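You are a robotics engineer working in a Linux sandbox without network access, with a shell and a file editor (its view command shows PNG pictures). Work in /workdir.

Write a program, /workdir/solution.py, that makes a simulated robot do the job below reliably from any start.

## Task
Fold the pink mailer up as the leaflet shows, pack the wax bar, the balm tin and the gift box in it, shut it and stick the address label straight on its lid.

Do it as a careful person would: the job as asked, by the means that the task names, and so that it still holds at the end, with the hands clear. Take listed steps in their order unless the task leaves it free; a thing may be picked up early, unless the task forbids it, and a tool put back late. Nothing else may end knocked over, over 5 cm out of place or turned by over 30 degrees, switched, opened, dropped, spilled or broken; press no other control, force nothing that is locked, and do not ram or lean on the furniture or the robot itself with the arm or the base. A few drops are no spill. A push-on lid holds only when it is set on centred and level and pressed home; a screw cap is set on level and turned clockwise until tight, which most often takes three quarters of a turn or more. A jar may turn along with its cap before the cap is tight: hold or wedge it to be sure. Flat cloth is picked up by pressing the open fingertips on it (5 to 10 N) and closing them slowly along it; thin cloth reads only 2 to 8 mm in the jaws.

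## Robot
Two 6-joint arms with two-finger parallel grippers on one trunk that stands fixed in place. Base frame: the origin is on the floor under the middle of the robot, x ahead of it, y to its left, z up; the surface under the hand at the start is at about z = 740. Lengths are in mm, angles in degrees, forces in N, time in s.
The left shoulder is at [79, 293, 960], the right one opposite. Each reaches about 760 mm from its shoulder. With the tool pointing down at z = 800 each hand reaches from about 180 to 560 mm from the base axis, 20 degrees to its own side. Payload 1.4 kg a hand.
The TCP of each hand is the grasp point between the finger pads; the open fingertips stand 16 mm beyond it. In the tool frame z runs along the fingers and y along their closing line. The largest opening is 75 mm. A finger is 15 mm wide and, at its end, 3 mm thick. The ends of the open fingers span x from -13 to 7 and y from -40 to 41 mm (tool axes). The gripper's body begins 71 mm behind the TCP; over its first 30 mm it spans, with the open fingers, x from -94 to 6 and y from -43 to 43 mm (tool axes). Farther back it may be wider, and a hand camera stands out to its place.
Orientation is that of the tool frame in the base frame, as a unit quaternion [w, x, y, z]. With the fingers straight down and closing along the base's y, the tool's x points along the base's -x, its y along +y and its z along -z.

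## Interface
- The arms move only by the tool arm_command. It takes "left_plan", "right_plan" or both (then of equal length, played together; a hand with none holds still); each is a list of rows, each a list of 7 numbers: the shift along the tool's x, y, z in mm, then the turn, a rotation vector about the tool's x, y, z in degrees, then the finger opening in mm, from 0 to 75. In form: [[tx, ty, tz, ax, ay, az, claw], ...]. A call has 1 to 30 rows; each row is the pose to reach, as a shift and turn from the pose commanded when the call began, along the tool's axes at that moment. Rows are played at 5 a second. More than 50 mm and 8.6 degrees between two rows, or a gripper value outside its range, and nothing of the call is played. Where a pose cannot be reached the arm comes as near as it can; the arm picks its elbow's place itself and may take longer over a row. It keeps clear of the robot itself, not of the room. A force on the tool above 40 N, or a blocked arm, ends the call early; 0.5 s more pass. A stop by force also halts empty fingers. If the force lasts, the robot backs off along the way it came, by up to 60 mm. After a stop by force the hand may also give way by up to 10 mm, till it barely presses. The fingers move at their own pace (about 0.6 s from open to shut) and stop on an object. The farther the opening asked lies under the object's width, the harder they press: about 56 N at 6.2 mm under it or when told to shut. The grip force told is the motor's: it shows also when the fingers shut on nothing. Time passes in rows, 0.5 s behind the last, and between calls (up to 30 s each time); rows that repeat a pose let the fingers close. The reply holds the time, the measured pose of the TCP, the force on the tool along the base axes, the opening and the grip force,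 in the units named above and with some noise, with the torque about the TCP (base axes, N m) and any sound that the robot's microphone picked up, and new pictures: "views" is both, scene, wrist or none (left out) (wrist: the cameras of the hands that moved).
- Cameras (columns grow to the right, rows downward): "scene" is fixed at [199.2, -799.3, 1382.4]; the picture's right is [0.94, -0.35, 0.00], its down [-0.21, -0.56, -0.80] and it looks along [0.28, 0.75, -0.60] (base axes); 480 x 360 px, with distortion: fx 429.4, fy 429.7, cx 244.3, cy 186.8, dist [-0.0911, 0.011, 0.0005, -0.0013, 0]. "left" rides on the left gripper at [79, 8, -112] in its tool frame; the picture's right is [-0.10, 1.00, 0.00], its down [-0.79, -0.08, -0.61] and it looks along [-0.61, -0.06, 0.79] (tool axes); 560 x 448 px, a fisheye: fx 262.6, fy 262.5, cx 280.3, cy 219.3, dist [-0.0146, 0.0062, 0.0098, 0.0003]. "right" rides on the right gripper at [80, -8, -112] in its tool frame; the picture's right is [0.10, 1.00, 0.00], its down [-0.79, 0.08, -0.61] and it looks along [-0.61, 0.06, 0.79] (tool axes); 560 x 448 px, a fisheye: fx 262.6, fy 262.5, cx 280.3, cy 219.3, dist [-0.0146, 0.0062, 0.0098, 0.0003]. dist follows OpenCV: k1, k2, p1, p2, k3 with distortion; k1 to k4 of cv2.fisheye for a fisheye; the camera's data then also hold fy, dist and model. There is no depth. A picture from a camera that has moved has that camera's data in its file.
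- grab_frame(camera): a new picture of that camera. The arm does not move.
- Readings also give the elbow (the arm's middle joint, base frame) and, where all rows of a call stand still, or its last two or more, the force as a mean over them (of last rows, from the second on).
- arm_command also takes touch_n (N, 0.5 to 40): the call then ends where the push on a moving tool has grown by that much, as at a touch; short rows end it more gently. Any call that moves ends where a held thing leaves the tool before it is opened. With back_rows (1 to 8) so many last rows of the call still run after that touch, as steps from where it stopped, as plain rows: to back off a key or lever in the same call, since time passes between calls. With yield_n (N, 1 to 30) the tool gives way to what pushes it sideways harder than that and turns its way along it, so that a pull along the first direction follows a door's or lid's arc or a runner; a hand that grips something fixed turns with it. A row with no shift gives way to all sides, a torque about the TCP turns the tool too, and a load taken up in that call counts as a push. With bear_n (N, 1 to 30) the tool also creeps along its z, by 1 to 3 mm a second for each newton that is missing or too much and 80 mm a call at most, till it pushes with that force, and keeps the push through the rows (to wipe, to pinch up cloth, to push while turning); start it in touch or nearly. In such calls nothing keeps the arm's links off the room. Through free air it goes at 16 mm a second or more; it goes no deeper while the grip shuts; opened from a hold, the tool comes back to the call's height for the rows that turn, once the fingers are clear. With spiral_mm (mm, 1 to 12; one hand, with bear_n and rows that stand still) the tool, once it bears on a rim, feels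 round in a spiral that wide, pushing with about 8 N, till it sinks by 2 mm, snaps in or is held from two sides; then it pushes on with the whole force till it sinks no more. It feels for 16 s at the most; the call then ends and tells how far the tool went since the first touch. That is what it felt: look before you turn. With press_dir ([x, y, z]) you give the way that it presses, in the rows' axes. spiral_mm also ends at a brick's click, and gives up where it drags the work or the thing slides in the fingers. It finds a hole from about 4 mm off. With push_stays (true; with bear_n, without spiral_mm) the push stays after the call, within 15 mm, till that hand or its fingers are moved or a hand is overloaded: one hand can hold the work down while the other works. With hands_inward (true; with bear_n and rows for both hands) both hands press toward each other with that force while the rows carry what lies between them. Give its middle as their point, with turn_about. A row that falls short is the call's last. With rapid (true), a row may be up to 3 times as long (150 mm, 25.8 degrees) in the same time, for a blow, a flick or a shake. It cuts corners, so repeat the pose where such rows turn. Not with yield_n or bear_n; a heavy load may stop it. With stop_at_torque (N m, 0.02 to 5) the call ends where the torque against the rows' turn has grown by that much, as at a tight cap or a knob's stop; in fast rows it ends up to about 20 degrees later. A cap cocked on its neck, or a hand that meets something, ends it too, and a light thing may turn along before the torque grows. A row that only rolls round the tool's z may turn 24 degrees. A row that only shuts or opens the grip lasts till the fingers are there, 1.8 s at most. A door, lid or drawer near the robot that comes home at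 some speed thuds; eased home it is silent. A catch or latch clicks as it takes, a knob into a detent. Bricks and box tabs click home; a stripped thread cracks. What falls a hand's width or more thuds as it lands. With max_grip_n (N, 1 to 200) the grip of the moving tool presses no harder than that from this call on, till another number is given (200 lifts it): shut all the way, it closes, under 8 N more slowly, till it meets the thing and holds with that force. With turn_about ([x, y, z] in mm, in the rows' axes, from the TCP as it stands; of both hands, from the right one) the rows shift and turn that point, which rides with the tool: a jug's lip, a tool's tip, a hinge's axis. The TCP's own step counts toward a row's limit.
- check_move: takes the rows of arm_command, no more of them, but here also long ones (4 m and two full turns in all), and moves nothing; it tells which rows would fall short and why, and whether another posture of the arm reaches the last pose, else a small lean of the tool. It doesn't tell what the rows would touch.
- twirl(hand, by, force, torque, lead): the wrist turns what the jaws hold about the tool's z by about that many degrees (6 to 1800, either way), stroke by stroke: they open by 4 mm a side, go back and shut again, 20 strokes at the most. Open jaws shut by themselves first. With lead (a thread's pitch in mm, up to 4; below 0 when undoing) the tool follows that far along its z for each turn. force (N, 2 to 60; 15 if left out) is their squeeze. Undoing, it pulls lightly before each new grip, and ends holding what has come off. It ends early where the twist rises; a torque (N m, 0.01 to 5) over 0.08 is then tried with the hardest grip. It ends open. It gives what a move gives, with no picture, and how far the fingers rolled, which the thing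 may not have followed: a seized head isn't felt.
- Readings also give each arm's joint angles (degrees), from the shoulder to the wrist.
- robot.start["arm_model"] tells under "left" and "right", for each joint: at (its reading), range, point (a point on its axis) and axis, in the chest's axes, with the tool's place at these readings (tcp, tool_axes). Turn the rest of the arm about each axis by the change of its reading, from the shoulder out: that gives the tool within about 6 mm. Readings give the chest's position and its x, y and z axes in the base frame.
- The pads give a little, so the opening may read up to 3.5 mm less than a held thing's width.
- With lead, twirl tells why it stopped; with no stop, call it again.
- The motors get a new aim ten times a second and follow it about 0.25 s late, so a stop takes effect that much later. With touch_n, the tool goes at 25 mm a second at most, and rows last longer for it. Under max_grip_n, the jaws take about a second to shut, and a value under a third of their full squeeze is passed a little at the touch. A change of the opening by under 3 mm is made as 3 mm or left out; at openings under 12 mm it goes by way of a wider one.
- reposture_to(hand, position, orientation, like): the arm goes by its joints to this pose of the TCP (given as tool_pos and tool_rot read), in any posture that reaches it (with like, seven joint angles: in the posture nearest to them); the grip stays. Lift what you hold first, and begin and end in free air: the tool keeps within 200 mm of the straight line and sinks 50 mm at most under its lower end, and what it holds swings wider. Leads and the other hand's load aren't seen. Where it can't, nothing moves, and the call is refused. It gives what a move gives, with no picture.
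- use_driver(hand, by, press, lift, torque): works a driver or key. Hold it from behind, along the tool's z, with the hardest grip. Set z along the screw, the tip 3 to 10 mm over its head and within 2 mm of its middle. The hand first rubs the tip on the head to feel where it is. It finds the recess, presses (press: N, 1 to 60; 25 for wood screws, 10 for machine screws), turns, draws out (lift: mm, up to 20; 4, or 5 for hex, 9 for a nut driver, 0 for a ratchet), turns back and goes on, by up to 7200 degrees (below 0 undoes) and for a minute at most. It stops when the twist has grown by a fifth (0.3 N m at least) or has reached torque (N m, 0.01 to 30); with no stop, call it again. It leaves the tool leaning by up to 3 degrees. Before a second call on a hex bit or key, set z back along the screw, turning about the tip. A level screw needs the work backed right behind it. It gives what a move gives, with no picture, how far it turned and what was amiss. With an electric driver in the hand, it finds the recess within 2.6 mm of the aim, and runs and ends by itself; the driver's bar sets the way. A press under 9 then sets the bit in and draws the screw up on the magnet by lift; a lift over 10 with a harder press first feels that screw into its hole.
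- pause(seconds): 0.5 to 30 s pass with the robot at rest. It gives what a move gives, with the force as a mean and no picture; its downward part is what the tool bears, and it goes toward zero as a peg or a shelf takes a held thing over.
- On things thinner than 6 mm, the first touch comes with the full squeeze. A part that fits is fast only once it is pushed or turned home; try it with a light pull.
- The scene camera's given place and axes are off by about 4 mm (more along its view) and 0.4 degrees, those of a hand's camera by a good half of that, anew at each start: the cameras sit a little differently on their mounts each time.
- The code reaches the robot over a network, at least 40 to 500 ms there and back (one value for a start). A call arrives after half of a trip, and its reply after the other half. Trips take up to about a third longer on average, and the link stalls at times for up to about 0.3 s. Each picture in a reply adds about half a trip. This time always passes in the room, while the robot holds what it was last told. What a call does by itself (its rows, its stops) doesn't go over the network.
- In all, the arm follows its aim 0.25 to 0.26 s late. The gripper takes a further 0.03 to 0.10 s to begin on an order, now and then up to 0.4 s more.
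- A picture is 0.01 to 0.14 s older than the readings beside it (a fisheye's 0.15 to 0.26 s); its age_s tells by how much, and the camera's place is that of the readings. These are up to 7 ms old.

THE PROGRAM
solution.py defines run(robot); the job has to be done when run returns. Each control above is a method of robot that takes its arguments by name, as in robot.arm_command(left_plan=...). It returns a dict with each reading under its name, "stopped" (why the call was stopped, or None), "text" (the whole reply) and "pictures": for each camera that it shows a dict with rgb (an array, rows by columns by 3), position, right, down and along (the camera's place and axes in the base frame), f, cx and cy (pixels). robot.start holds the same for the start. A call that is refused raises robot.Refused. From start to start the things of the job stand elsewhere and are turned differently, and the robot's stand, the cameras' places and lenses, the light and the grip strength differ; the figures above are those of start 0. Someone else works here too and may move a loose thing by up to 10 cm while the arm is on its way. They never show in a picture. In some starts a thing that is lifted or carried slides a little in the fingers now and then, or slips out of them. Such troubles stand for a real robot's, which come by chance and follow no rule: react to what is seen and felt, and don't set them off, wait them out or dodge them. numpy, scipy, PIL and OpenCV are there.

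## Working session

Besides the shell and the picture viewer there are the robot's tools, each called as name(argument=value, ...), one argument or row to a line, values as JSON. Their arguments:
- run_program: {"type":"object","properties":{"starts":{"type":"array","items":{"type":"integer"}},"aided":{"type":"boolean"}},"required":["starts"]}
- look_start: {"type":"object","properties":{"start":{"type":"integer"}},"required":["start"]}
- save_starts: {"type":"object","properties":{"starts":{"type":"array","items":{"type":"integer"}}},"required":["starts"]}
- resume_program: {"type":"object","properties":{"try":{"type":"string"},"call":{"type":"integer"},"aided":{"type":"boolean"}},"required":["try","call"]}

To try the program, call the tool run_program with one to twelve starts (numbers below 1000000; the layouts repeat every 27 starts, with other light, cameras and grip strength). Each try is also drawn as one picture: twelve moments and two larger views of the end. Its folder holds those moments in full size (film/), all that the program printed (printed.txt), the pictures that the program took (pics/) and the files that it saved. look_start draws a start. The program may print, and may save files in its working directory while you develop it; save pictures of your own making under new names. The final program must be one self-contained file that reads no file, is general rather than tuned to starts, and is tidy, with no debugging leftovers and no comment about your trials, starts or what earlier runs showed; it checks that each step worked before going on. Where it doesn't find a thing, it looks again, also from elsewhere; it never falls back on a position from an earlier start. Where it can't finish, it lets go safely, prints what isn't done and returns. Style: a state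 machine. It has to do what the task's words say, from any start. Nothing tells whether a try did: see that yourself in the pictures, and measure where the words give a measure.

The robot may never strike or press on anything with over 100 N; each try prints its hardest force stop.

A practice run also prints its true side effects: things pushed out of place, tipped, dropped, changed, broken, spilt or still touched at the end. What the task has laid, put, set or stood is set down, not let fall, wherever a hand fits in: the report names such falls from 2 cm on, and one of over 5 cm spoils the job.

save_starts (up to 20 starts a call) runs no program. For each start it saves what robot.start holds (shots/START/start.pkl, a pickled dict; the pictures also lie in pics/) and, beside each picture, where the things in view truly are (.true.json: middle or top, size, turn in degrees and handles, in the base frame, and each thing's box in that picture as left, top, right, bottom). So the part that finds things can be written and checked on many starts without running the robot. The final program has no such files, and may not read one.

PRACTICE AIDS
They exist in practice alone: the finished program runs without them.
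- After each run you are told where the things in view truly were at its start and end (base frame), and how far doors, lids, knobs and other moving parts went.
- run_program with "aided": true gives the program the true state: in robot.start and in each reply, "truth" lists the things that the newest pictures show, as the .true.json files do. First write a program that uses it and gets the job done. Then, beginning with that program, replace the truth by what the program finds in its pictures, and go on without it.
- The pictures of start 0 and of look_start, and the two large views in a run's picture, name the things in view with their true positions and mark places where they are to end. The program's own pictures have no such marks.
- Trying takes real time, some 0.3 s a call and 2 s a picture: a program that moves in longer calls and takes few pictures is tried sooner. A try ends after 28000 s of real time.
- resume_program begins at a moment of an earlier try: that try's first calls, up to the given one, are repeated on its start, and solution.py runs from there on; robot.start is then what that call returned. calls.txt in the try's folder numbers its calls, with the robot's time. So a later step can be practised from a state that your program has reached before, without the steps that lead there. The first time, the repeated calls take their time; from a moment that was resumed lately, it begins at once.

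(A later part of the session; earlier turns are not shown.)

run_program(
  starts=[6025,4029,303],
  aided=true,
)

```text
start 6025: the program ran to its end; ended at 1018 s after 433 calls; force stops 0; side effects: none; picture: runs/164_start6025/film.png
truly, at the start (base frame, mm): pink mailer middle [452.0, -150.0, 741.0], turned -86.0 degrees; wax bar middle [523.0, 169.0, 753.0], turned -98.0 degrees; pink mailer inside top [456.0, -150.0, 743.0], turned -86.0 degrees; balm tin middle [436.0, 177.0, 753.0], turned -87.0 degrees; gift box middle [611.0, 162.0, 753.0], turned -91.0 degrees; address label middle [502.0, -453.0, 815.0], turned -115.0 degrees; pink mailer front wall middle [364.0, -156.0, 741.0], turned to 0.0 degrees (shut 90.0, open 0.0); pink mailer right front ear middle [372.0, -271.0, 741.0], turned to -0.0 degrees (shut 90.0, open 0.0); pink mailer left front ear middle [358.0, -41.0, 741.0], turned to -0.0 degrees (shut 90.0, open 0.0); pink mailer right outer wall middle [460.0, -276.0, 741.0], turned to -0.0 degrees (shut 90.0, open 0.0); pink mailer left outer wall middle [444.0, -25.0, 741.0], turned to -0.0 degrees (shut 90.0, open 0.0); pink mailer right wall top middle [462.0, -312.0, 741.0], turned to 0.0 degrees (shut 90.0, open 0.0); pink mailer left wall top middle [442.0, 11.0, 741.0], turned to 0.0 degrees (shut 90.0, open 0.0); pink mailer right inner wall middle [464.0, -347.0, 741.0], turned to 0.0 degrees (shut 90.0, open 0.0); pink mailer back wall middle [541.0, -145.0, 741.0], turned to -0.0 degrees (shut 90.0, open 0.0); pink mailer left inner wall middle [440.0, 46.0, 741.0], turned to 0.0 degrees (shut 90.0, open 0.0)
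truly, at the end (base frame, mm): pink mailer middle [417.0, -35.0, 741.0], turned -89.0 degrees; wax bar middle [523.0, 169.0, 753.0], turned -98.0 degrees; pink mailer inside top [421.0, -35.0, 743.0], turned -89.0 degrees; balm tin middle [436.0, 177.0, 753.0], turned -87.0 degrees; gift box middle [611.0, 162.0, 753.0], turned -91.0 degrees; address label middle [502.0, -453.0, 815.0], turned -115.0 degrees; pink mailer left wall top middle [416.0, 56.0, 806.0], turned to 90.7 degrees (shut 90.0, open 0.0); pink mailer left front ear middle [384.0, 55.0, 773.0], turned to 89.5 degrees (shut 90.0, open 0.0); pink mailer left inner wall middle [416.0, 52.0, 774.0], turned to 88.6 degrees (shut 90.0, open 0.0); pink mailer left outer wall middle [416.0, 59.0, 774.0], turned to 89.6 degrees (shut 90.0, open 0.0); pink mailer right wall top middle [419.0, -125.0, 807.0], turned to 88.1 degrees (shut 90.0, open 0.0); pink mailer right front ear middle [387.0, -125.0, 773.0], turned to 89.5 degrees (shut 90.0, open 0.0); pink mailer right inner wall middle [419.0, -121.0, 775.0], turned to 91.2 degrees (shut 90.0, open 0.0); pink mailer right outer wall middle [419.0, -128.0, 774.0], turned to 89.6 degrees (shut 90.0, open 0.0); pink mailer left lid wing middle [500.0, 73.0, 854.0], turned to 0.9 degrees (shut 90.0, open 0.0); pink mailer front wall middle [360.0, -36.0, 774.0], turned to 89.1 degrees (shut 90.0, open 0.0)
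truly, parts that move: pink mailer front wall turns from 90 (shut) to 0 (open) degrees: 0 at the start, 0 to 141 on the way, 89.1 at the end; pink mailer right front ear turns from 90 (shut) to 0 (open) degrees: -0 at the start, -12.6 to 140.9 on the way, 89.5 at the end; pink mailer left front ear turns from 90 (shut) to 0 (open) degrees: -0 at the start, -12.6 to 149.4 on the way, 89.5 at the end; pink mailer right outer wall turns from 90 (shut) to 0 (open) degrees: -0 at the start, -0.1 to 95.7 on the way, 89.6 at the end; pink mailer left outer wall turns from 90 (shut) to 0 (open) degrees: -0 at the start, -0 to 95.6 on the way, 89.6 at the end; pink mailer right wall top turns from 90 (shut) to 0 (open) degrees: 0 at the start, 0 to 98.5 on the way, 88.1 at the end; pink mailer left wall top turns from 90 (shut) to 0 (open) degrees: 0 at the start, 0 to 93.4 on the way, 90.7 at the end; pink mailer right inner wall turns from 90 (shut) to 0 (open) degrees: 0 at the start, 0 to 108.1 on the way, 91.2 at the end

start 4029: the program ran to its end; ended at 862 s after 397 calls; force stops 0; side effects: none; picture: runs/164_start4029/film.png
truly, at the start (base frame, mm): pink mailer middle [373.0, -148.0, 741.0], turned -65.0 degrees; wax bar middle [467.0, 194.0, 753.0], turned -86.0 degrees; pink mailer inside top [377.0, -147.0, 743.0], turned -65.0 degrees; balm tin middle [379.0, 183.0, 753.0], turned -75.0 degrees; gift box middle [554.0, 205.0, 753.0], turned -79.0 degrees; address label middle [425.0, -460.0, 815.0], turned -108.0 degrees; pink mailer front wall middle [293.0, -186.0, 741.0], turned to 0.0 degrees (shut 90.0, open 0.0); pink mailer right front ear middle [342.0, -290.0, 741.0], turned to -0.0 degrees (shut 90.0, open 0.0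); pink mailer right outer wall middle [426.0, -263.0, 741.0], turned to -0.0 degrees (shut 90.0, open 0.0); pink mailer right wall top middle [441.0, -295.0, 741.0], turned to 0.0 degrees (shut 90.0, open 0.0); pink mailer back wall middle [454.0, -111.0, 741.0], turned to -0.0 degrees (shut 90.0, open 0.0); pink mailer left front ear middle [245.0, -81.0, 741.0], turned to -0.0 degrees (shut 90.0, open 0.0); pink mailer right inner wall middle [456.0, -327.0, 741.0], turned to 0.0 degrees (shut 90.0, open 0.0); pink mailer right back ear middle [501.0, -216.0, 741.0], turned to 0.0 degrees (shut 90.0, open 0.0); pink mailer left outer wall middle [320.0, -34.0, 741.0], turned to -0.0 degrees (shut 90.0, open 0.0); pink mailer left wall top middle [305.0, -1.0, 741.0], turned to 0.0 degrees (shut 90.0, open 0.0)
truly, at the end (base frame, mm): pink mailer middle [413.0, -6.0, 741.0], turned -90.0 degrees; wax bar middle [467.0, 194.0, 753.0], turned -86.0 degrees; balm tin middle [379.0, 183.0, 753.0], turned -75.0 degrees; gift box middle [554.0, 205.0, 753.0], turned -79.0 degrees; address label middle [425.0, -460.0, 815.0], turned -108.0 degrees; pink mailer left wall top middle [413.0, 84.0, 807.0], turned to 89.3 degrees (shut 90.0, open 0.0); pink mailer left front ear middle [381.0, 84.0, 773.0], turned to 89.5 degrees (shut 90.0, open 0.0); pink mailer left inner wall middle [413.0, 80.0, 775.0], turned to 90.1 degrees (shut 90.0, open 0.0); pink mailer left outer wall middle [413.0, 87.0, 774.0], turned to 89.6 degrees (shut 90.0, open 0.0); pink mailer right wall top middle [412.0, -97.0, 806.0], turned to 90.9 degrees (shut 90.0, open 0.0); pink mailer right front ear middle [380.0, -96.0, 773.0], turned to 89.5 degrees (shut 90.0, open 0.0); pink mailer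 right inner wall middle [412.0, -93.0, 774.0], turned to 88.4 degrees (shut 90.0, open 0.0); pink mailer right outer wall middle [412.0, -100.0, 774.0], turned to 89.6 degrees (shut 90.0, open 0.0); pink mailer left lid wing middle [498.0, 99.0, 854.0], turned to 0.2 degrees (shut 90.0, open 0.0); pink mailer front wall middle [356.0, -6.0, 774.0], turned to 89.2 degrees (shut 90.0, open 0.0); pink mailer right back ear middle [444.0, -97.0, 773.0], turned to 89.5 degrees (shut 90.0, open 0.0)
truly, parts that move: pink mailer front wall turns from 90 (shut) to 0 (open) degrees: 0 at the start, 0 to 150.4 on the way, 89.2 at the end; pink mailer right front ear turns from 90 (shut) to 0 (open) degrees: -0 at the start, -40.9 to 140.4 on the way, 89.5 at the end; pink mailer right outer wall turns from 90 (shut) to 0 (open) degrees: -0 at the start, -0 to 94.1 on the way, 89.6 at the end; pink mailer right wall top turns from 90 (shut) to 0 (open) degrees: 0 at the start, 0 to 98.1 on the way, 90.9 at the end; pink mailer back wall turns from 90 (shut) to 0 (open) degrees: -0 at the start, -0 to 89 on the way, 89 at the end; pink mailer left front ear turns from 90 (shut) to 0 (open) degrees: -0 at the start, -40.9 to 146.6 on the way, 89.5 at the end; pink mailer right inner wall turns from 90 (shut) to 0 (open) degrees: 0 at the start, 0 to 109.1 on the way, 88.4 at the end; pink mailer right back ear turns from 90 (shut) to 0 (open) degrees: 0 at the start, 0 to 142.3 on the way, 89.5 at the end

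start 303: the program ran to its end; ended at 805 s after 348 calls; force stops 0; side effects: none; picture: runs/164_start303/film.png
truly, at the start (base frame, mm): pink mailer middle [373.0, -148.0, 741.0], turned -65.0 degrees; wax bar middle [467.0, 194.0, 753.0], turned -86.0 degrees; pink mailer inside top [377.0, -147.0, 743.0], turned -65.0 degrees; balm tin middle [379.0, 183.0, 753.0], turned -75.0 degrees; gift box middle [554.0, 205.0, 753.0], turned -79.0 degrees; address label middle [425.0, -460.0, 815.0], turned -108.0 degrees; pink mailer front wall middle [293.0, -186.0, 741.0], turned to 0.0 degrees (shut 90.0, open 0.0); pink mailer right front ear middle [342.0, -290.0, 741.0], turned to -0.0 degrees (shut 90.0, open 0.0); pink mailer right outer wall middle [426.0, -263.0, 741.0], turned to -0.0 degrees (shut 90.0, open 0.0); pink mailer right wall top middle [441.0, -295.0, 741.0], turned to 0.0 degrees (shut 90.0, open 0.0); pink mailer back wall middle [454.0, -111.0, 741.0], turned to -0.0 degrees (shut 90.0, open 0.0); pink mailer left front ear middle [245.0, -81.0, 741.0], turned to -0.0 degrees (shut 90.0, open 0.0); pink mailer right back ear middle [501.0, -216.0, 741.0], turned to 0.0 degrees (shut 90.0, open 0.0); pink mailer left outer wall middle [320.0, -34.0, 741.0], turned to -0.0 degrees (shut 90.0, open 0.0); pink mailer right inner wall middle [456.0, -327.0, 741.0], turned to 0.0 degrees (shut 90.0, open 0.0); pink mailer left wall top middle [305.0, -1.0, 741.0], turned to 0.0 degrees (shut 90.0, open 0.0)
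truly, at the end (base frame, mm): pink mailer middle [414.0, -4.0, 741.0], turned -89.0 degrees; wax bar middle [467.0, 194.0, 753.0], turned -86.0 degrees; balm tin middle [379.0, 183.0, 753.0], turned -75.0 degrees; gift box middle [554.0, 205.0, 753.0], turned -79.0 degrees; address label middle [425.0, -460.0, 815.0], turned -108.0 degrees; pink mailer left wall top middle [413.0, 87.0, 807.0], turned to 90.2 degrees (shut 90.0, open 0.0); pink mailer left front ear middle [381.0, 86.0, 773.0], turned to 89.5 degrees (shut 90.0, open 0.0); pink mailer left inner wall middle [413.0, 83.0, 775.0], turned to 89.1 degrees (shut 90.0, open 0.0); pink mailer left outer wall middle [413.0, 90.0, 774.0], turned to 89.6 degrees (shut 90.0, open 0.0); pink mailer right wall top middle [415.0, -94.0, 807.0], turned to 90.2 degrees (shut 90.0, open 0.0); pink mailer right front ear middle [383.0, -94.0, 773.0], turned to 89.5 degrees (shut 90.0, open 0.0); pink mailer right inner wall middle [415.0, -90.0, 775.0], turned to 89.2 degrees (shut 90.0, open 0.0); pink mailer right outer wall middle [415.0, -97.0, 774.0], turned to 89.6 degrees (shut 90.0, open 0.0); pink mailer front wall middle [357.0, -4.0, 774.0], turned to 89.2 degrees (shut 90.0, open 0.0); pink mailer left lid wing middle [497.0, 103.0, 855.0], turned to 0.5 degrees (shut 90.0, open 0.0); pink mailer right back ear middle [447.0, -93.0, 773.0], turned to 89.5 degrees (shut 90.0, open 0.0)
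truly, parts that move: pink mailer front wall turns from 90 (shut) to 0 (open) degrees: 0 at the start, 0 to 145.5 on the way, 89.2 at the end; pink mailer right front ear turns from 90 (shut) to 0 (open) degrees: -0 at the start, -24.6 to 143.6 on the way, 89.5 at the end; pink mailer right outer wall turns from 90 (shut) to 0 (open) degrees: -0 at the start, -0 to 95 on the way, 89.6 at the end; pink mailer right wall top turns from 90 (shut) to 0 (open) degrees: 0 at the start, 0 to 98.1 on the way, 90.2 at the end; pink mailer back wall turns from 90 (shut) to 0 (open) degrees: -0 at the start, -0.1 to 89.2 on the way, 89.2 at the end; pink mailer left front ear turns from 90 (shut) to 0 (open) degrees: -0 at the start, -24.6 to 148.5 on the way, 89.5 at the end; pink mailer right back ear turns from 90 (shut) to 0 (open) degrees: 0 at the start, 0 to 142 on the way, 89.5 at the end; pink mailer left outer wall turns from 90 (shut) to 0 (open) degrees: -0 at the start, -0.1 to 95 on the way, 89.6 at the end
```

```bash
cd /workdir; for r in 164_start6025 164_start4029 164_start303; do echo "== $r"; awk '/mark raising_the_front/{p=1} p{print} /mark folding_the_right/{exit}' runs/$r/log.txt | grep "toe\|under\|peak\|over\|front=\|!!" | cut -c1-170; awk '/mark folding_the_right/{p=1} p{print}' runs/$r/log.txt | grep '!!\|real'; awk '/mark standing/{p=1} p{print} /mark leaning/{exit}' runs/$r/log.txt | grep "front=" | cut -c1-100; done; python3 dev/final.py; diff bak/final_163.py solution.py
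```

```text
== 164_start6025
[64] ('toe', 1.1, 2.3, 1.2) [452.0, -150.0, 741.0] 4.0 0  | l (45,17,7) (-5,-4,-1) F(5,-3,17) w60 r (-94,-57,4) (-2,-2,0) F(-9,0,-1) w62
[66] under [458.0, -149.0, 741.0] 7.0 0  | l (46,21,6) (-5,0,-2) F(4,-2,18) w60 r (-30,-56,70) (65,-10,47) F(-1,0,0) w61
!! Trouble while raising the front wall: the front has slipped off the finger.
[89] ('toe', 1.0, -10.8, 2.0) [467.0, -145.0, 741.0] 12.0 0  | l (48,41,7) (-2,6,-1) F(6,-2,15) w60 r (-82,-64,7) (10,-9,2) F(-8,-2,0) w61
[91] under [471.0, -145.0, 741.0] 15.0 0  | l (48,42,6) (-2,8,-1) F(4,-1,16) w60 r (-26,-58,73) (69,-12,50) F(-1,1,0) w60
!! Trouble while raising the front wall: the front has slipped off the finger.
[128] ('toe', 1.1, -10.1, 1.3) [474.0, -140.0, 741.0] 6.0 0  | l (47,14,7) (-3,4,-1) F(5,-2,16) w61 r (-83,-61,5) (9,-6,1) F(-10,-1,0) w60
[130] under [477.0, -139.0, 742.0] 8.0 0 front=16.7 | r (-76,-53,32) (18,-6,9) F(-9,1,-1) w60
[131] over front=64.1 | l (47,17,6) (-2,7,-2) F(-1,-1,16) w60 r (-53,-54,59) (8,-5,4) F(-5,0,0) w30
[132] ('front', 90, 1.0) [477.0, -139.0, 741.0] 8.0 0 front=82.4 | r (-37,-50,56) (10,-1,6) F(-4,-1,1) w20
[133] ('front', 110, np.float64(1.0)) front=87.0 | r (-33,-50,48) (-3,-1,0) F(-6,0,2) w21
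[134] ('front', 127, np.float64(1.0)) front=89.1 | r (-31,-51,35) (-14,-2,-6) F(-6,-1,3) w21
[135] ('front', 146, np.float64(1.0)) front=85.5 | r (-32,-51,16) (-27,-2,-13) F(-6,0,3) w21
[138] peak  | r (-32,-54,12) (-27,-4,-18) F(-6,1,3) w21
[144] seen (478,-137,8) [0.9 0.3 0.2] sh1.00 front=48/48
[147] over front=91.8 | r (-47,-56,63) (14,-6,9) F(-3,0,1) w29
[148] ('front', 90, 1.0) front=113.5 | r (-29,-54,57) (18,-5,8) F(-4,-1,1) w20
[149] ('front', 110, np.float64(1.0)) front=129.2 | r (-18,-54,50) (13,-5,3) F(-4,0,2) w20
[150] ('front', 127, np.float64(1.0)) front=137.1 LFE=-4 RFE=-4 | r (-12,-54,45) (5,-5,5) F(-5,0,5) w20
[151] ('front', 146, np.float64(1.0)) front=138.9 LFE=-8 RFE=-8 | r (-10,-54,43) (-5,-5,14) F(-7,-4,13) w20
[153] peak front=140.6 LFE=-12 RFE=-12 | r (-11,-54,41) (-5,-5,13) F(-8,-2,16) w20
[159] seen (480,-135,8) [2.6 1.6 0. ] sh1.00 front=91/84 LFE=3/-1
[164] seen (479,-137,8) [2.  0.2 0.2] sh0.99 front=92/84
real 1970.57 cpu 87.53 pics 103
[339] gripped [414.0, -17.0, 741.0] 1.0 0 front=70.1 RFE=90 RBE=82 RO=41 | r (-40,-89,44) (-1,1,-1) 
[340] ('heaved', 89) front=89.4 | r (-26,-88,36) (0,2,0) F(-2,0,4) w2
[346] seen (415,-16,1) [ 0.6 -1.7 -0.3] sh0.99 front=83/84
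[350] shut front=83.7 RBE=91 RO=35 | r (19,-87,9) (4,3,3) F(1,1,11) w2
== 164_start4029
[78] ('toe', -1.7, -3.0, 1.8) [440.0, -113.0, 741.0] 6.0 0  | l (47,20,5) (-4,-2,-3) F(7,-4,16) w60 r (-89,-62,6) (2,-7,4) F(-7,-1,0) w61
[80] under [441.0, -112.0, 741.0] 7.0 0 front=8.0 | r (-94,-50,21) (0,-3,1) F(-10,-1,1) w61
[81] over [447.0, -111.0, 741.0] 10.0 0 front=66.4 | l (51,25,6) (0,3,-2) F(0,-3,17) w60 r (-56,-51,56) (5,-1,3) F(-5,1,0) w30
[82] ('front', 90, 1.0) front=92.2 | r (-35,-47,55) (13,2,8) F(-5,0,2) w21
[83] ('front', 110, np.float64(1.0)) front=108.4 | r (-22,-47,51) (8,2,7) F(-4,1,3) w21
[84] ('front', 127, np.float64(1.0)) front=126.5 | r (-10,-47,44) (7,3,6) F(-4,1,4) w21
[85] ('front', 146, np.float64(1.0)) front=137.1 LFE=-4 RFE=-4 | r (-5,-47,36) (1,2,9) F(-4,-1,9) w21
[87] peak front=140.9 LFE=-12 RFE=-12 | r (-4,-47,33) (2,2,7) F(-6,2,10) w22
[93] seen (449,-109,10) [ 1.2  1.  -0.2] sh1.00 front=73/76
[96] over front=77.1 LFE=-1 RFE=-1 | r (-61,-49,54) (0,1,0) F(-1,1,0) w30
[97] ('front', 90, 1.0) front=115.1 | r (-30,-52,54) (17,-2,5) F(-3,1,2) w21
[98] ('front', 110, np.float64(1.0)) front=128.2 | r (-20,-52,48) (11,-3,2) F(-3,0,0) w21
[99] ('front', 127, np.float64(1.0)) front=136.7 LFE=-4 RFE=-4 | r (-14,-52,42) (3,-3,2) F(-5,0,6) w21
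[100] ('front', 146, np.float64(1.0)) front=143.0 LFE=-17 RFE=-17 | r (-10,-52,37) (-4,-3,8) F(-6,-3,11) w21
[102] peak front=147.4 LFE=-28 RFE=-28 | r (-8,-53,33) (-3,-3,5) F(-6,-1,12) w21
[108] seen (450,-109,10) [ 1.8  1.1 -0.1] sh1.00 front=88/89 LFE=-17/-18 RFE=-17/-18
real 1741.18 cpu 82.14 pics 91
[288] gripped [412.0, -8.0, 741.0] 1.0 0 front=75.6 RFE=89 RBE=83 RO=39 | r (-36,-90,42) (-2,0,0) F(
[289] ('heaved', 89) front=87.7 | r (-27,-89,36) (-1,1,0) F(-1,-1,2) w2
[295] seen (412,-9,1) [-0.9 -2.  -0.6] sh0.99 front=88/88
== 164_start303
[82] ('toe', -1.6, -1.2, 2.2) [444.0, -113.0, 741.0] 4.0 0  | l (48,19,6) (-2,-3,-2) F(8,-4,18) w60 r (-91,-64,6) (0,-9,4) F(-8,-2,0) w60
[84] under [445.0, -113.0, 741.0] 4.0 0 front=7.0 | r (-97,-51,21) (-3,-4,1) F(-13,-4,8) w60
[85] over [450.0, -112.0, 741.0] 8.0 0 front=67.5 | l (51,23,7) (1,1,-1) F(2,-2,15) w60 r (-57,-51,54) (4,-2,2) F(-5,0,0) w30
[86] ('front', 90, 1.0) front=96.5 | r (-35,-48,54) (12,1,6) F(-4,1,2) w21
[87] ('front', 110, np.float64(1.0)) front=112.3 | r (-23,-47,51) (7,2,6) F(-3,1,3) w21
[88] ('front', 127, np.float64(1.0)) front=131.5 | r (-10,-46,43) (8,3,5) F(-4,2,3) w21
[89] ('front', 146, np.float64(1.0)) front=140.2 LFE=-10 RFE=-10 | r (-4,-45,36) (1,4,10) F(-5,-1,11) w21
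[91] peak front=143.8 LFE=-19 RFE=-19 | r (-3,-45,34) (2,4,7) F(-6,2,11) w21
[97] seen (452,-111,8) [ 1.4  1.3 -0.2] sh0.99 front=82/81 LFE=-11/-10 RFE=-11/-10
real 1579.06 cpu 80.69 pics 91
[278] ('heaved', 89) front=88.3 | r (-26,-88,37) (-1,2,0) F(-1,-1,3) w2
[284] seen (411,-8,1) [-0.7 -2.7 -0.5] sh0.99 front=85/86 LBE=87/89
[288] shut front=85.4 RFE=88 RBE=88 RO=12 | r (16,-87,5) (1,3,-1) F(2,-1,9) w2
undefined set()
unused set()
unread attributes set()
unset attributes set()
lines 2681 longest 133 over 130: 8
2450c2450,2454
<         self.ensure(self.right, "front", 73, self.raise_front)
---
>         self.ensure(self.right, "front", 45, self.raise_front)
>         if self.lacks("front", 80):     # it has sprung back too far to stay upright later
>             self.raise_front(self.right)
>             self.inspect(self.right, unsure=["front"])
>         self.expect("front", 73)
2510c2514
<             self.expect("front", 81, 93)
---
>             self.expect("front", 81 - 2 * self.attempt, 93 + self.attempt)
```

```bash
cd /workdir && cp solution.py bak/final_165.py && for r in 164_start6025 164_start4029 156_start4029 142_start1005 148_start1018 138_start303 156_start4027; do echo "== $r"; awk '/mark raising_the_front/{p=1} p{print} /mark folding_the_right/{exit}' runs/$r/log.txt | grep "pin\|seen\|place" | cut -c1-130; done; for r in 156_start4029 142_start1005 148_start1018; do echo == $r; awk '/mark raising_the_front/{p=1} p{print} /mark folding_the_right/{exit}' runs/$r/log.txt | grep "'front'\|over\|peak" | cut -c1-150; done; sed -n 1,60p dev/lib.py; sed -n 1,73p src/45_plan.py | head -5; grep -n "def arm_solids" -B30 -A22 src/*.py | cut -d- -f3- | cut -c1-150
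```

```text
== 164_start6025
[59] seen (452,-147,3) [-0.3  1.7 -0.1] sh0.99 
[73] seen (460,-146,7) [ 1.5  0.9 -0.1] sh1.00 
[79] seen (457,-146,7) [ 0.2  0.7 -0.1] sh1.00 
   place [ 460. -138.    0.   12.   13.]
[84] seen (458,-145,7) [ 1.2  1.3 -0.2] sh0.99 
[98] seen (473,-141,15) [1.9 1.3 0. ] sh1.00 
[104] seen (472,-142,15) [1.1 1.  0. ] sh1.00 
   place [ 460. -138.    0.   -6.   13.]
[117] seen (463,-141,3) [-0.2 -0.   0.1] sh1.00 
   place [ 460. -138.    0.   15.   13.]
[123] seen (464,-141,3) [ 1.   0.5 -0.2] sh1.00 
[144] seen (478,-137,8) [0.9 0.3 0.2] sh1.00 front=48/48
[159] seen (480,-135,8) [2.6 1.6 0. ] sh1.00 front=91/84 LFE=3/-1
[164] seen (479,-137,8) [2.  0.2 0.2] sh0.99 front=92/84
== 164_start4029
[73] seen (439,-114,6) [-1.7  0.1 -0.3] sh1.00 
[93] seen (449,-109,10) [ 1.2  1.  -0.2] sh1.00 front=73/76
[108] seen (450,-109,10) [ 1.8  1.1 -0.1] sh1.00 front=88/89 LFE=-17/-18 RFE=-17/-18
[113] seen (449,-110,10) [0.7 0.3 0.1] sh0.99 
== 156_start4029
[72] seen (438,-114,5) [-3.1  0.  -0.4] sh0.99 
[92] seen (452,-109,12) [-1.2 -0.5 -0. ] sh1.00 front=50/50
[95] seen (456,-108,12) [ 3.1 -0.6 -0.1] sh1.00 
[110] seen (456,-106,12) [ 3.1  0.7 -0. ] sh1.00 front=87/87 LFE=-12/-13 RFE=-13/-13
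[115] seen (454,-107,12) [1.1 0.2 0.2] sh0.99 
== 142_start1005
[75] seen (436,-118,5) [-4.4 -0.4 -0.3] sh1.00 
[95] seen (448,-114,10) [-1.6 -1.2 -0.3] sh1.00 front=49/49
[98] seen (452,-112,10) [ 2.9 -0.2 -0.1] sh1.00 
[113] seen (452,-113,11) [ 2.4 -0.4  0.1] sh1.00 front=87/88 LFE=-14/-15 RFE=-15/-15
[118] seen (452,-113,11) [ 1.8 -0.3  0.2] sh1.00 
== 148_start1018
[72] seen (417,-6,-3) [ 0.1  1.6 -0.1] sh1.00 
[95] seen (431,-7,3) [ 1.7  1.3 -0.1] sh1.00 front=72/70
[98] seen (432,-7,3) [ 2.3  1.2 -0.2] sh1.00 
[113] seen (432,-7,3) [ 2.2  1.5 -0.1] sh1.00 front=87/82 RFE=5
[118] seen (430,-8,3) [ 0.5  0.4 -0.1] sh1.00 front=92/82
== 138_start303
[76] seen (444,-116,4) [-0.4 -0.9 -0.3] sh0.99 
[96] seen (454,-111,8) [ 2.3  0.8 -0. ] sh0.99 front=76/78
[101] seen (454,-112,8) [ 2.1 -0.3 -0. ] sh0.98 
== 156_start4027
[59] seen (452,-146,4) [-0.8  2.  -0. ] sh0.99 
[73] seen (462,-142,10) [1.  0.5 0. ] sh1.00 
[79] seen (462,-142,9) [0.8 0.9 0.1] sh0.99 
   place [ 470. -138.    0.    7.   16.]
[92] seen (467,-140,-1) [-0.6  0.2  0. ] sh0.99 
   place [ 470. -138.    0.   15.   16.]
[97] seen (469,-140,-1) [ 0.2  0.8 -0.3] sh0.99 
[118] seen (479,-138,5) [1.  0.7 0.1] sh0.99 front=76/76 LFE=0/-4 RFE=-7/-4
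[123] seen (478,-138,5) [-0.4  0.6  0.3] sh0.99 LFE=-0/-4 RFE=-1/-4
== 156_start4029
[80] over [449.0, -111.0, 741.0] 10.0 0 front=61.8 | l (55,26,6) (4,5,-2) F(2,-4,15) w60 r (-58,-52,54) (3,-3,3) F(-7,-2,3) w30
[81] ('front', 90, 1.0) [450.0, -111.0, 741.0] 11.0 0 front=83.4 | r (-37,-48,51) (10,1,6) F(-4,0,1) w20
[82] ('front', 110, np.float64(1.0)) front=86.5 | r (-34,-50,43) (-4,0,0) F(-5,0,2) w20
[83] ('front', 127, np.float64(1.0)) front=88.2 | r (-32,-51,31) (-15,-2,-5) F(-6,1,3) w20
[86] ('front', 146, np.float64(2.1)) [451.0, -110.0, 741.0] 12.0 0 front=83.9 | l (56,29,6) (6,7,-2) F(1,-4,16) w60 r (-30,-60,6) (-25,-11,-18) F(-6,2
[86] peak  |
[98] over front=87.3 | r (-53,-55,56) (8,-6,2) F(-5,0,-2) w29
[99] ('front', 90, 1.0) [452.0, -110.0, 741.0] 12.0 0 front=109.0 | r (-36,-53,52) (11,-4,3) F(-5,-1,2) w22
[100] ('front', 110, np.float64(1.0)) front=124.9 | r (-24,-53,47) (6,-4,0) F(-6,-1,2) w22
[101] ('front', 127, np.float64(1.0)) front=135.6 | r (-17,-53,41) (0,-4,1) F(-5,0,4) w22
[102] ('front', 146, np.float64(1.0)) front=142.4 LFE=-15 RFE=-15 | r (-13,-53,36) (-8,-3,8) F(-5,-3,10) w22
[104] peak front=146.4 LFE=-26 RFE=-26 | r (-12,-53,33) (-7,-4,4) F(-7,0,12) w22
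== 142_start1005
[83] over [448.0, -113.0, 741.0] 10.0 0 front=60.2 | l (54,26,7) (2,5,-1) F(1,-3,16) w60 r (-59,-51,52) (2,-2,3) F(-6,0,1) w30
[84] ('front', 90, 1.0) [449.0, -113.0, 741.0] 10.0 0 front=81.5 | r (-38,-49,50) (9,0,5) F(-5,1,0) w21
[85] ('front', 110, np.float64(1.0)) front=85.2 | r (-34,-50,41) (-4,-1,-1) F(-6,1,3) w21
[86] ('front', 127, np.float64(1.0)) front=86.3 | r (-32,-53,28) (-15,-4,-7) F(-6,1,3) w21
[89] ('front', 146, np.float64(2.1)) front=83.8 | r (-31,-61,5) (-26,-12,-19) F(-6,1,5) w21
[89] peak  |
[101] over front=94.2 | r (-47,-56,61) (14,-7,7) F(-4,0,0) w30
[102] ('front', 90, 1.0) front=113.5 | r (-31,-54,56) (17,-5,7) F(-5,-1,1) w21
[103] ('front', 110, np.float64(1.0)) front=127.7 | r (-19,-54,49) (11,-5,3) F(-4,-2,2) w21
[104] ('front', 127, np.float64(1.0)) front=136.5 LFE=-3 RFE=-3 | r (-13,-54,43) (4,-5,3) F(-4,-1,6) w21
[105] ('front', 146, np.float64(1.0)) front=143.4 LFE=-18 RFE=-18 | r (-9,-53,37) (-4,-4,9) F(-4,-3,10) w21
[107] peak front=147.3 LFE=-28 RFE=-28 | r (-8,-55,34) (-3,-5,5) F(-5,0,12) w21
== 148_start1018
[80] over [428.0, -11.0, 741.0] 2.0 0 front=53.1 | l (49,16,9) (-2,-5,2) F(-1,-2,19) w60 r (-65,-58,50) (-4,-9,-4) F(-8,-6,4) w31
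[81] ('front', 90, 1.0) [431.0, -9.0, 741.0] 3.0 0 front=83.6 | l (51,18,9) (0,-3,1) F(0,-3,17) w60 r (-38,-48,54) (10,1,5) F(-5,-1,1) w20
[82] ('front', 110, np.float64(1.0)) front=90.7 | r (-31,-47,48) (-1,2,2) F(-7,0,4) w20
[83] ('front', 127, np.float64(1.0)) front=108.6 | r (-20,-46,43) (-3,3,3) F(-6,0,5) w20
[84] ('front', 146, np.float64(1.0)) front=122.7 | r (-12,-44,38) (-6,5,10) F(-6,-4,12) w21
[86] peak front=124.2 | r (-11,-44,38) (-6,5,10) F(-6,-2,15) w21
[101] over front=72.5 | r (-61,-49,54) (0,0,0) F(0,0,1) w29
[102] ('front', 90, 1.0) front=109.5 | r (-35,-49,53) (12,0,4) F(-4,0,0) w21
[103] ('front', 110, np.float64(1.0)) front=123.8 | r (-24,-49,48) (6,1,2) F(-4,0,1) w21
[104] ('front', 127, np.float64(1.0)) front=135.2 | r (-17,-49,42) (0,1,2) F(-5,-1,4) w20
[105] ('front', 146, np.float64(1.0)) front=138.4 LFE=-7 RFE=-7 | r (-14,-49,39) (-9,0,11) F(-8,-5,13) w21
[107] peak  | r (-16,-48,39) (-10,1,10) F(-9,-5,18) w21
import glob,pickle,sys,os
os.environ.update(OMP_NUM_THREADS='1',OPENBLAS_NUM_THREADS='1')
exec(''.join(open(f).read() for f in sorted(glob.glob('/workdir/src/*.py'))))
exec(open('/workdir/dev/pk.py').read())
np.set_printoptions(precision=1,suppress=True,linewidth=200)
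log=print
def load_state(b):
    st=loads(b); arms=[Arm.__new__(Arm),Arm.__new__(Arm)]
    for a,d in zip(arms,st.pop('_arms')): a.__dict__.update(d)
    st['arms']=arms; return st
def pics(run): return pickle.load(open(min(glob.glob(f'/workdir/runs/{run}*/pics.pkl'),key=len),'rb'))
def view_of(p):
    st=load_state(p['state']); v=View(p['pic'])
    if p['cam']!='scene':
        a=st['arms'][p['cam']=='right']; v.pose=v.reckoned=a.tool@a.true_mount; v.arm=a; v.opening=a.width; v.q=a.q; v.slack=a.slack
    return v,st
def draw_solids(im,v,solids,col,s=1):
    for n,(so,at) in solids.items():
        p=apply(at,so.points); k=apply(inverse(v.pose),p)[:,2]>5
        if k.sum()<3: continue
        h=cv2.convexHull(((v.project(p[k])+.5)*s-.5).astype(np.float32)); cv2.polylines(im,[np.round(h).astype(np.int32)],True,col,1,cv2.LINE_AA)
def bright(v,s=1,g=.6): return cv2.resize((255*(v.rgb/255)**g).astype(np.uint8),None,fx=s,fy=s,interpolation=cv2.INTER_CUBIC)
def save(ims,cols=3,f='/workdir/v/a.png'):
    h=max(i.shape[0] for i in ims); w=max(i.shape[1] for i in ims); W=np.zeros((h*-(-len(ims)//cols),w*min(cols,len(ims)),3),np.uint8)
    for k,i in enumerate(ims): W[h*(k//cols):h*(k//cols)+i.shape[0],w*(k%cols):w*(k%cols)+i.shape[1]]=i
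    cv2.imwrite(f,W[...,::-1])
def why(j,arm,stops):
    an=dict(j.angles); op=arm.opening; o=j.other(arm); out=[]
    for i,s in enumerate(stops):
        an.update(s.angles); op=op if s.opening is None else s.opening; S=arm_solids(arm,s.tool,op); M=mailer_solids(j.box,an); F={k:S.pop(k) for k in list(S) if k[:3] in('tip','fin')}
        q=arm.motor_angles(s.tool); e=np.r_[np.minimum(q-arm.limits[:,0],arm.limits[:,1]-q),q[2]-arm.crook-14]
        g1=gap({**S,**F},{**{'o '+k:v for k,v in arm_solids(o,o.goal,o.opening).items()},**PLATFORM}); g2=gap(S,{**M,**TABLE,**j.things}); g3=gap(F,{**{k:v for k,v in M.items() if k not in s.angles and apply(v[1],v[0].middle)[2]>745},**j.things})
        out+=[(round(3*(e.min()-3)),'joint',int(e.argmin()),i),(round(g1[0]-8),*g1[1:],i),(round(g2[0]),*g2[1:],i),(round(g3[0]+6),*g3[1:],i)]
    seen={}
    for x in sorted(out,key=lambda x:x[0]): seen.setdefault(x[1:3],x)
    return [x for x in seen.values() if x[0]<12][:3]
Arm.held={}
Arm.holding=False
def job_at(run,mark):
    n,st,truth,ang=loads(open(min(glob.glob(f'/workdir/runs/{run}*/state_{mark}.pkl'),key=len),'rb').read())
    j=Machine.__new__(Machine); j.__dict__.update(load_state(dumps(st))); j.left,j.right=j.arms; return j
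def job_pic(run,n):
    p=[p for p in pics(run) if p['n']==n][0]
    j=Machine.__new__(Machine); j.__dict__.update(load_state(p['state'])); j.left,j.right=j.arms; return j
def show_moves(j):
    def together(ways,**k):
        for arm,stops in ways.items():
            stops=[s if isinstance(s,Stop) else Stop(s) for s in stops]
            print('   room',why(j,arm,stops))
            for s in stops:
                w=arm.opening if s.opening is None else s.opening
                print(arm.name[0],*apply(inverse(j.box)@s.tool,np.array([HEEL+w/2*Y,HEEL-w/2*Y])).round(),round(w),np.round(s.push,1),round(arm.margin(s.tool)))
            arm.wanted,arm.opening=arm.motor_angles(s.tool),w
    j.together=j.steer=together; j.note=j.call=j.press=j.unpin=j.grip=lambda *a,**k:None
    j.reach=lambda arm,t,w=None: together({arm:[Stop(t,w)]})
Arm.doubt=0


class Careful(Hands):
    """Chooses among ways by how clear they keep of the room, the mailer and the other arm."""

    return best


def _finger(side, *sections):
    return Solid([(x, side * y, z) for z, far, thick in sections for x in (far, 7) for y in (0, thick)], 4.0)


FINGER_ENDS = {side: _finger(side, (15.5, -6, 2.6), (-13, -30, 7.6)) for side in SIDES}
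FINGER_ROOTS = {side: _finger(side, (-13, -30, 7.6), (-41, -60, 19.5), (-53, -75, 24.6), (-68, -75, 24.6))
                for side in SIDES}
HAND_BODY = {
    "knuckles": block((-92, -70), (-43, 43), (-68, -52)),
    "plate": block((-94, 10), (-43, 43), (-85, -68)),
    "motor": rod((-44, 0, -85), (-44, 0, -195), 30),
    "camera": Solid([(x, y, z) for x, low, high, half in [(-20, -135, -115, 10), (70, -135, -100, 20), (97, -135, -108, 20)]
                     for y in (-half, half) for z in (low, high)], 8.0),
}
WRIST_LINK = rod((0, 0, -105), (0, 0, 0), 32)
WRIST_MOTOR = rod((0, 0, 0), (0, 0, 88), 30)
FOREARM = rod((0, 0, -252), (0, 0, 0), 30)
PLATFORM = {"platform": (block((-100, 158), (-420, 420), (795, 852), 20.0), pose())}
TABLE = {"table": (block((-500, 1500), (-1500, 1500), (0, TABLE_Z), 5000.0), pose())}
BOARDS = {name: Solid(np.vstack([panel[3] - CARD / 2 * Z, panel[3] + CARD / 2 * Z])) for name, panel in PANELS.items()}


def pointing(at, direction):
    across = unit(np.cross(direction, (0.01, 0.02, 1)))
    return pose(at, np.transpose([across, np.cross(unit(direction), across), unit(direction)]))


src/35_room.py:76:def arm_solids(arm, tool, opening):
    solids = {name: (solid, tool) for name, solid in HAND_BODY.items()}
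    solids["camera"] = HAND_BODY["camera"], tool @ shift(y=8 * arm.side)
    for side in SIDES:
        finger = tool @ shift(y=side * opening / 2)
        solids[f"tip {side}"], solids[f"finger {side}"] = (FINGER_ENDS[side], finger), (FINGER_ROOTS[side], finger)
    solids.update({name: (solid, tool @ at) for name, (solid, at) in arm.held.items()})
    _, elbow, bend, wrist = arm.chain(arm.angles(tool))[1]
    solids["wrist"] = WRIST_LINK, pointing(wrist, wrist - bend)
    solids["wrist motor"] = WRIST_MOTOR, pointing(wrist, np.cross(wrist - bend, np.cross(Z, wrist - arm.base)))
    solids["forearm"] = FOREARM, pointing(bend, bend - elbow)
    return solids


def mailer_solids(frame, angles):
    return {name: (BOARDS[name], at) for name, at in panel_poses(frame, angles).items()}
```

run_program(
  starts=[7024,7025,7026,7027,7028,7029,7030,7031,7032,7033,7034,7035],
)

```text
start 7024: the program ran to its end; ended at 1557 s after 629 calls; force stops 2, the hardest at 40 N; side effects: none; picture: runs/165_start7024/film.png
truly, at the start (base frame, mm): pink mailer middle [452.0, -150.0, 741.0], turned -86.0 degrees; wax bar middle [523.0, 169.0, 753.0], turned -98.0 degrees; pink mailer inside top [456.0, -150.0, 743.0], turned -86.0 degrees; balm tin middle [436.0, 177.0, 753.0], turned -87.0 degrees; gift box middle [611.0, 162.0, 753.0], turned -91.0 degrees; address label middle [502.0, -453.0, 815.0], turned -115.0 degrees; pink mailer right front ear middle [372.0, -271.0, 741.0], turned to -0.0 degrees (shut 90.0, open 0.0); pink mailer front wall middle [364.0, -156.0, 741.0], turned to 0.0 degrees (shut 90.0, open 0.0); pink mailer right outer wall middle [460.0, -276.0, 741.0], turned to -0.0 degrees (shut 90.0, open 0.0); pink mailer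 right wall top middle [462.0, -312.0, 741.0], turned to 0.0 degrees (shut 90.0, open 0.0); pink mailer right inner wall middle [464.0, -347.0, 741.0], turned to 0.0 degrees (shut 90.0, open 0.0); pink mailer right back ear middle [547.0, -260.0, 741.0], turned to 0.0 degrees (shut 90.0, open 0.0); pink mailer left front ear middle [358.0, -41.0, 741.0], turned to -0.0 degrees (shut 90.0, open 0.0); pink mailer back wall middle [541.0, -145.0, 741.0], turned to -0.0 degrees (shut 90.0, open 0.0); pink mailer left outer wall middle [444.0, -25.0, 741.0], turned to -0.0 degrees (shut 90.0, open 0.0); pink mailer left wall top middle [442.0, 11.0, 741.0], turned to 0.0 degrees (shut 90.0, open 0.0)
truly, at the end (base frame, mm): address label middle [427.0, -62.0, 806.0], turned -88.0 degrees; pink mailer left wall top middle [419.0, 52.0, 807.0], turned to 87.9 degrees (shut 90.0, open 0.0); pink mailer right wall top middle [426.0, -129.0, 807.0], turned to 87.4 degrees (shut 90.0, open 0.0); pink mailer left lid wing middle [420.0, 44.0, 780.0], turned to 89.2 degrees (shut 90.0, open 0.0); pink mailer left outer wall middle [419.0, 55.0, 774.0], turned to 89.6 degrees (shut 90.0, open 0.0); pink mailer right lid wing middle [427.0, -121.0, 780.0], turned to 89.1 degrees (shut 90.0, open 0.0); pink mailer right outer wall middle [426.0, -132.0, 774.0], turned to 89.6 degrees (shut 90.0, open 0.0); pink mailer left inner wall middle [419.0, 48.0, 775.0], turned to 91.5 degrees (shut 90.0, open 0.0); pink mailer right inner wall middle [426.0, -125.0, 775.0], turned to 92.0 degrees (shut 90.0, open 0.0); pink mailer lid middle [423.0, -38.0, 804.0], turned to 91.3 degrees (shut 90.0, open 0.0); pink mailer front wall middle [366.0, -41.0, 774.0], turned to 89.3 degrees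 (shut 90.0, open 0.0); order tray middle [523.0, 170.0, 744.0], turned -95.0 degrees; label feeder middle [536.0, -469.0, 777.0], turned -115.0 degrees
truly, parts that move: pink mailer right front ear turns from 90 (shut) to 0 (open) degrees: -0 at the start, -18.9 to 142.1 on the way, 89.5 at the end; pink mailer front wall turns from 90 (shut) to 0 (open) degrees: 0 at the start, 0 to 143.4 on the way, 89.3 at the end; pink mailer right outer wall turns from 90 (shut) to 0 (open) degrees: -0 at the start, -0 to 95.2 on the way, 89.6 at the end; pink mailer right wall top turns from 90 (shut) to 0 (open) degrees: 0 at the start, 0 to 97.9 on the way, 87.4 at the end; pink mailer right inner wall turns from 90 (shut) to 0 (open) degrees: 0 at the start, 0 to 110 on the way, 92 at the end; pink mailer right back ear turns from 90 (shut) to 0 (open) degrees: 0 at the start, 0 to 143 on the way, 89.5 at the end; pink mailer left front ear turns from 90 (shut) to 0 (open) degrees: -0 at the start, -18.9 to 150.5 on the way, 89.5 at the end; pink mailer back wall turns from 90 (shut) to 0 (open) degrees: -0 at the start, -0 to 91.2 on the way, 91.1 at the end
Trouble while raising the front wall: the front has slipped off the finger.
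Trouble while raising the front wall: the front has slipped off the finger.

start 7025: the program ran to its end; ended at 1384 s after 542 calls; force stops 0; side effects: none; picture: runs/165_start7025/film.png
truly, at the start (base frame, mm): pink mailer middle [426.0, -121.0, 741.0], turned -109.0 degrees; wax bar middle [521.0, 218.0, 753.0], turned -119.0 degrees; pink mailer inside top [430.0, -123.0, 743.0], turned -109.0 degrees; balm tin middle [442.0, 256.0, 753.0], turned -108.0 degrees; gift box middle [601.0, 180.0, 753.0], turned -112.0 degrees; address label middle [473.0, -466.0, 815.0], turned -75.0 degrees; pink mailer right front ear middle [306.0, -203.0, 741.0], turned to -0.0 degrees (shut 90.0, open 0.0); pink mailer front wall middle [342.0, -93.0, 741.0], turned to 0.0 degrees (shut 90.0, open 0.0); pink mailer right outer wall middle [386.0, -241.0, 741.0], turned to -0.0 degrees (shut 90.0, open 0.0); pink mailer right wall top middle [375.0, -275.0, 741.0], turned to 0.0 degrees (shut 90.0, open 0.0); pink mailer right inner wall middle [363.0, -308.0, 741.0], turned to 0.0 degrees (shut 90.0, open 0.0); pink mailer left front ear middle [379.0, 16.0, 741.0], turned to -0.0 degrees (shut 90.0, open 0.0); pink mailer right back ear middle [473.0, -258.0, 741.0], turned to 0.0 degrees (shut 90.0, open 0.0); pink mailer back wall middle [511.0, -150.0, 741.0], turned to -0.0 degrees (shut 90.0, open 0.0); pink mailer left outer wall middle [466.0, -2.0, 741.0], turned to -0.0 degrees (shut 90.0, open 0.0); pink mailer left wall top middle [477.0, 32.0, 741.0], turned to 0.0 degrees (shut 90.0, open 0.0)
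truly, at the end (base frame, mm): address label middle [423.0, -34.0, 806.0], turned -74.0 degrees; pink mailer left wall top middle [388.0, 75.0, 807.0], turned to 90.3 degrees (shut 90.0, open 0.0); pink mailer right wall top middle [437.0, -99.0, 807.0], turned to 88.6 degrees (shut 90.0, open 0.0); pink mailer left lid wing middle [392.0, 67.0, 780.0], turned to 89.1 degrees (shut 90.0, open 0.0); pink mailer left outer wall middle [387.0, 78.0, 774.0], turned to 89.6 degrees (shut 90.0, open 0.0); pink mailer right lid wing middle [436.0, -91.0, 780.0], turned to 89.6 degrees (shut 90.0, open 0.0); pink mailer right outer wall middle [438.0, -102.0, 774.0], turned to 89.6 degrees (shut 90.0, open 0.0); pink mailer left inner wall middle [389.0, 71.0, 774.0], turned to 89.0 degrees (shut 90.0, open 0.0); pink mailer right inner wall middle [436.0, -95.0, 775.0], turned to 90.8 degrees (shut 90.0, open 0.0); pink mailer lid middle [413.0, -12.0, 804.0], turned to 91.3 degrees (shut 90.0, open 0.0); pink mailer front wall middle [358.0, -28.0, 774.0], turned to 89.3 degrees (shut 90.0, open 0.0); order tray middle [521.0, 218.0, 744.0], turned -116.0 degrees; label feeder middle [510.0, -456.0, 777.0], turned -75.0 degrees; mailer leaflet middle [868.0, -148.0, 873.0], turned -103.0 degrees
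truly, parts that move: pink mailer right front ear turns from 90 (shut) to 0 (open) degrees: -0 at the start, -27.9 to 140.5 on the way, 89.5 at the end; pink mailer front wall turns from 90 (shut) to 0 (open) degrees: 0 at the start, 0 to 147 on the way, 89.3 at the end; pink mailer right outer wall turns from 90 (shut) to 0 (open) degrees: -0 at the start, -0 to 94.4 on the way, 89.6 at the end; pink mailer right wall top turns from 90 (shut) to 0 (open) degrees: 0 at the start, 0 to 98.6 on the way, 88.6 at the end; pink mailer right inner wall turns from 90 (shut) to 0 (open) degrees: 0 at the start, 0 to 109.5 on the way, 90.8 at the end; pink mailer left front ear turns from 90 (shut) to 0 (open) degrees: -0 at the start, -27.9 to 129 on the way, 89.5 at the end; pink mailer right back ear turns from 90 (shut) to 0 (open) degrees: 0 at the start, 0 to 143.2 on the way, 89.5 at the end; pink mailer back wall turns from 90 (shut) to 0 (open) degrees: -0 at the start, -0 to 91.2 on the way, 91.1 at the end
Trouble while packing: there is no room for the left hand.

start 7026: the program ran to its end; ended at 1449 s after 623 calls; force stops 0; side effects: none; picture: runs/165_start7026/film.png
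truly, at the start (base frame, mm): pink mailer middle [373.0, -148.0, 741.0], turned -65.0 degrees; wax bar middle [467.0, 194.0, 753.0], turned -86.0 degrees; pink mailer inside top [377.0, -147.0, 743.0], turned -65.0 degrees; balm tin middle [379.0, 183.0, 753.0], turned -75.0 degrees; gift box middle [554.0, 205.0, 753.0], turned -79.0 degrees; address label middle [425.0, -460.0, 815.0], turned -108.0 degrees; pink mailer front wall middle [293.0, -186.0, 741.0], turned to 0.0 degrees (shut 90.0, open 0.0); pink mailer left front ear middle [245.0, -81.0, 741.0], turned to -0.0 degrees (shut 90.0, open 0.0); pink mailer right front ear middle [342.0, -290.0, 741.0], turned to -0.0 degrees (shut 90.0, open 0.0); pink mailer left outer wall middle [320.0, -34.0, 741.0], turned to -0.0 degrees (shut 90.0, open 0.0); pink mailer right outer wall middle [426.0, -263.0, 741.0], turned to -0.0 degrees (shut 90.0, open 0.0); pink mailer back wall middle [454.0, -111.0, 741.0], turned to -0.0 degrees (shut 90.0, open 0.0); pink mailer left wall top middle [305.0, -1.0, 741.0], turned to 0.0 degrees (shut 90.0, open 0.0); pink mailer right wall top middle [441.0, -295.0, 741.0], turned to 0.0 degrees (shut 90.0, open 0.0); pink mailer left back ear middle [404.0, -7.0, 741.0], turned to 0.0 degrees (shut 90.0, open 0.0); pink mailer left inner wall middle [290.0, 30.0, 741.0], turned to 0.0 degrees (shut 90.0, open 0.0)
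truly, at the end (base frame, mm): address label middle [419.0, -40.0, 806.0], turned -90.0 degrees; pink mailer left wall top middle [415.0, 75.0, 807.0], turned to 90.0 degrees (shut 90.0, open 0.0); pink mailer right wall top middle [415.0, -105.0, 807.0], turned to 82.4 degrees (shut 90.0, open 0.0); pink mailer left lid wing middle [416.0, 67.0, 780.0], turned to 89.1 degrees (shut 90.0, open 0.0); pink mailer left outer wall middle [415.0, 79.0, 774.0], turned to 89.6 degrees (shut 90.0, open 0.0); pink mailer right outer wall middle [415.0, -108.0, 774.0], turned to 89.6 degrees (shut 90.0, open 0.0); pink mailer left inner wall middle [415.0, 72.0, 775.0], turned to 89.4 degrees (shut 90.0, open 0.0); pink mailer right inner wall middle [415.0, -101.0, 775.0], turned to 96.9 degrees (shut 90.0, open 0.0); pink mailer lid middle [415.0, -15.0, 804.0], turned to 91.3 degrees (shut 90.0, open 0.0); order tray middle [467.0, 194.0, 744.0], turned -83.0 degrees; pink mailer front wall middle [358.0, -15.0, 774.0], turned to 89.3 degrees (shut 90.0, open 0.0); label feeder middle [462.0, -471.0, 777.0], turned -108.0 degrees
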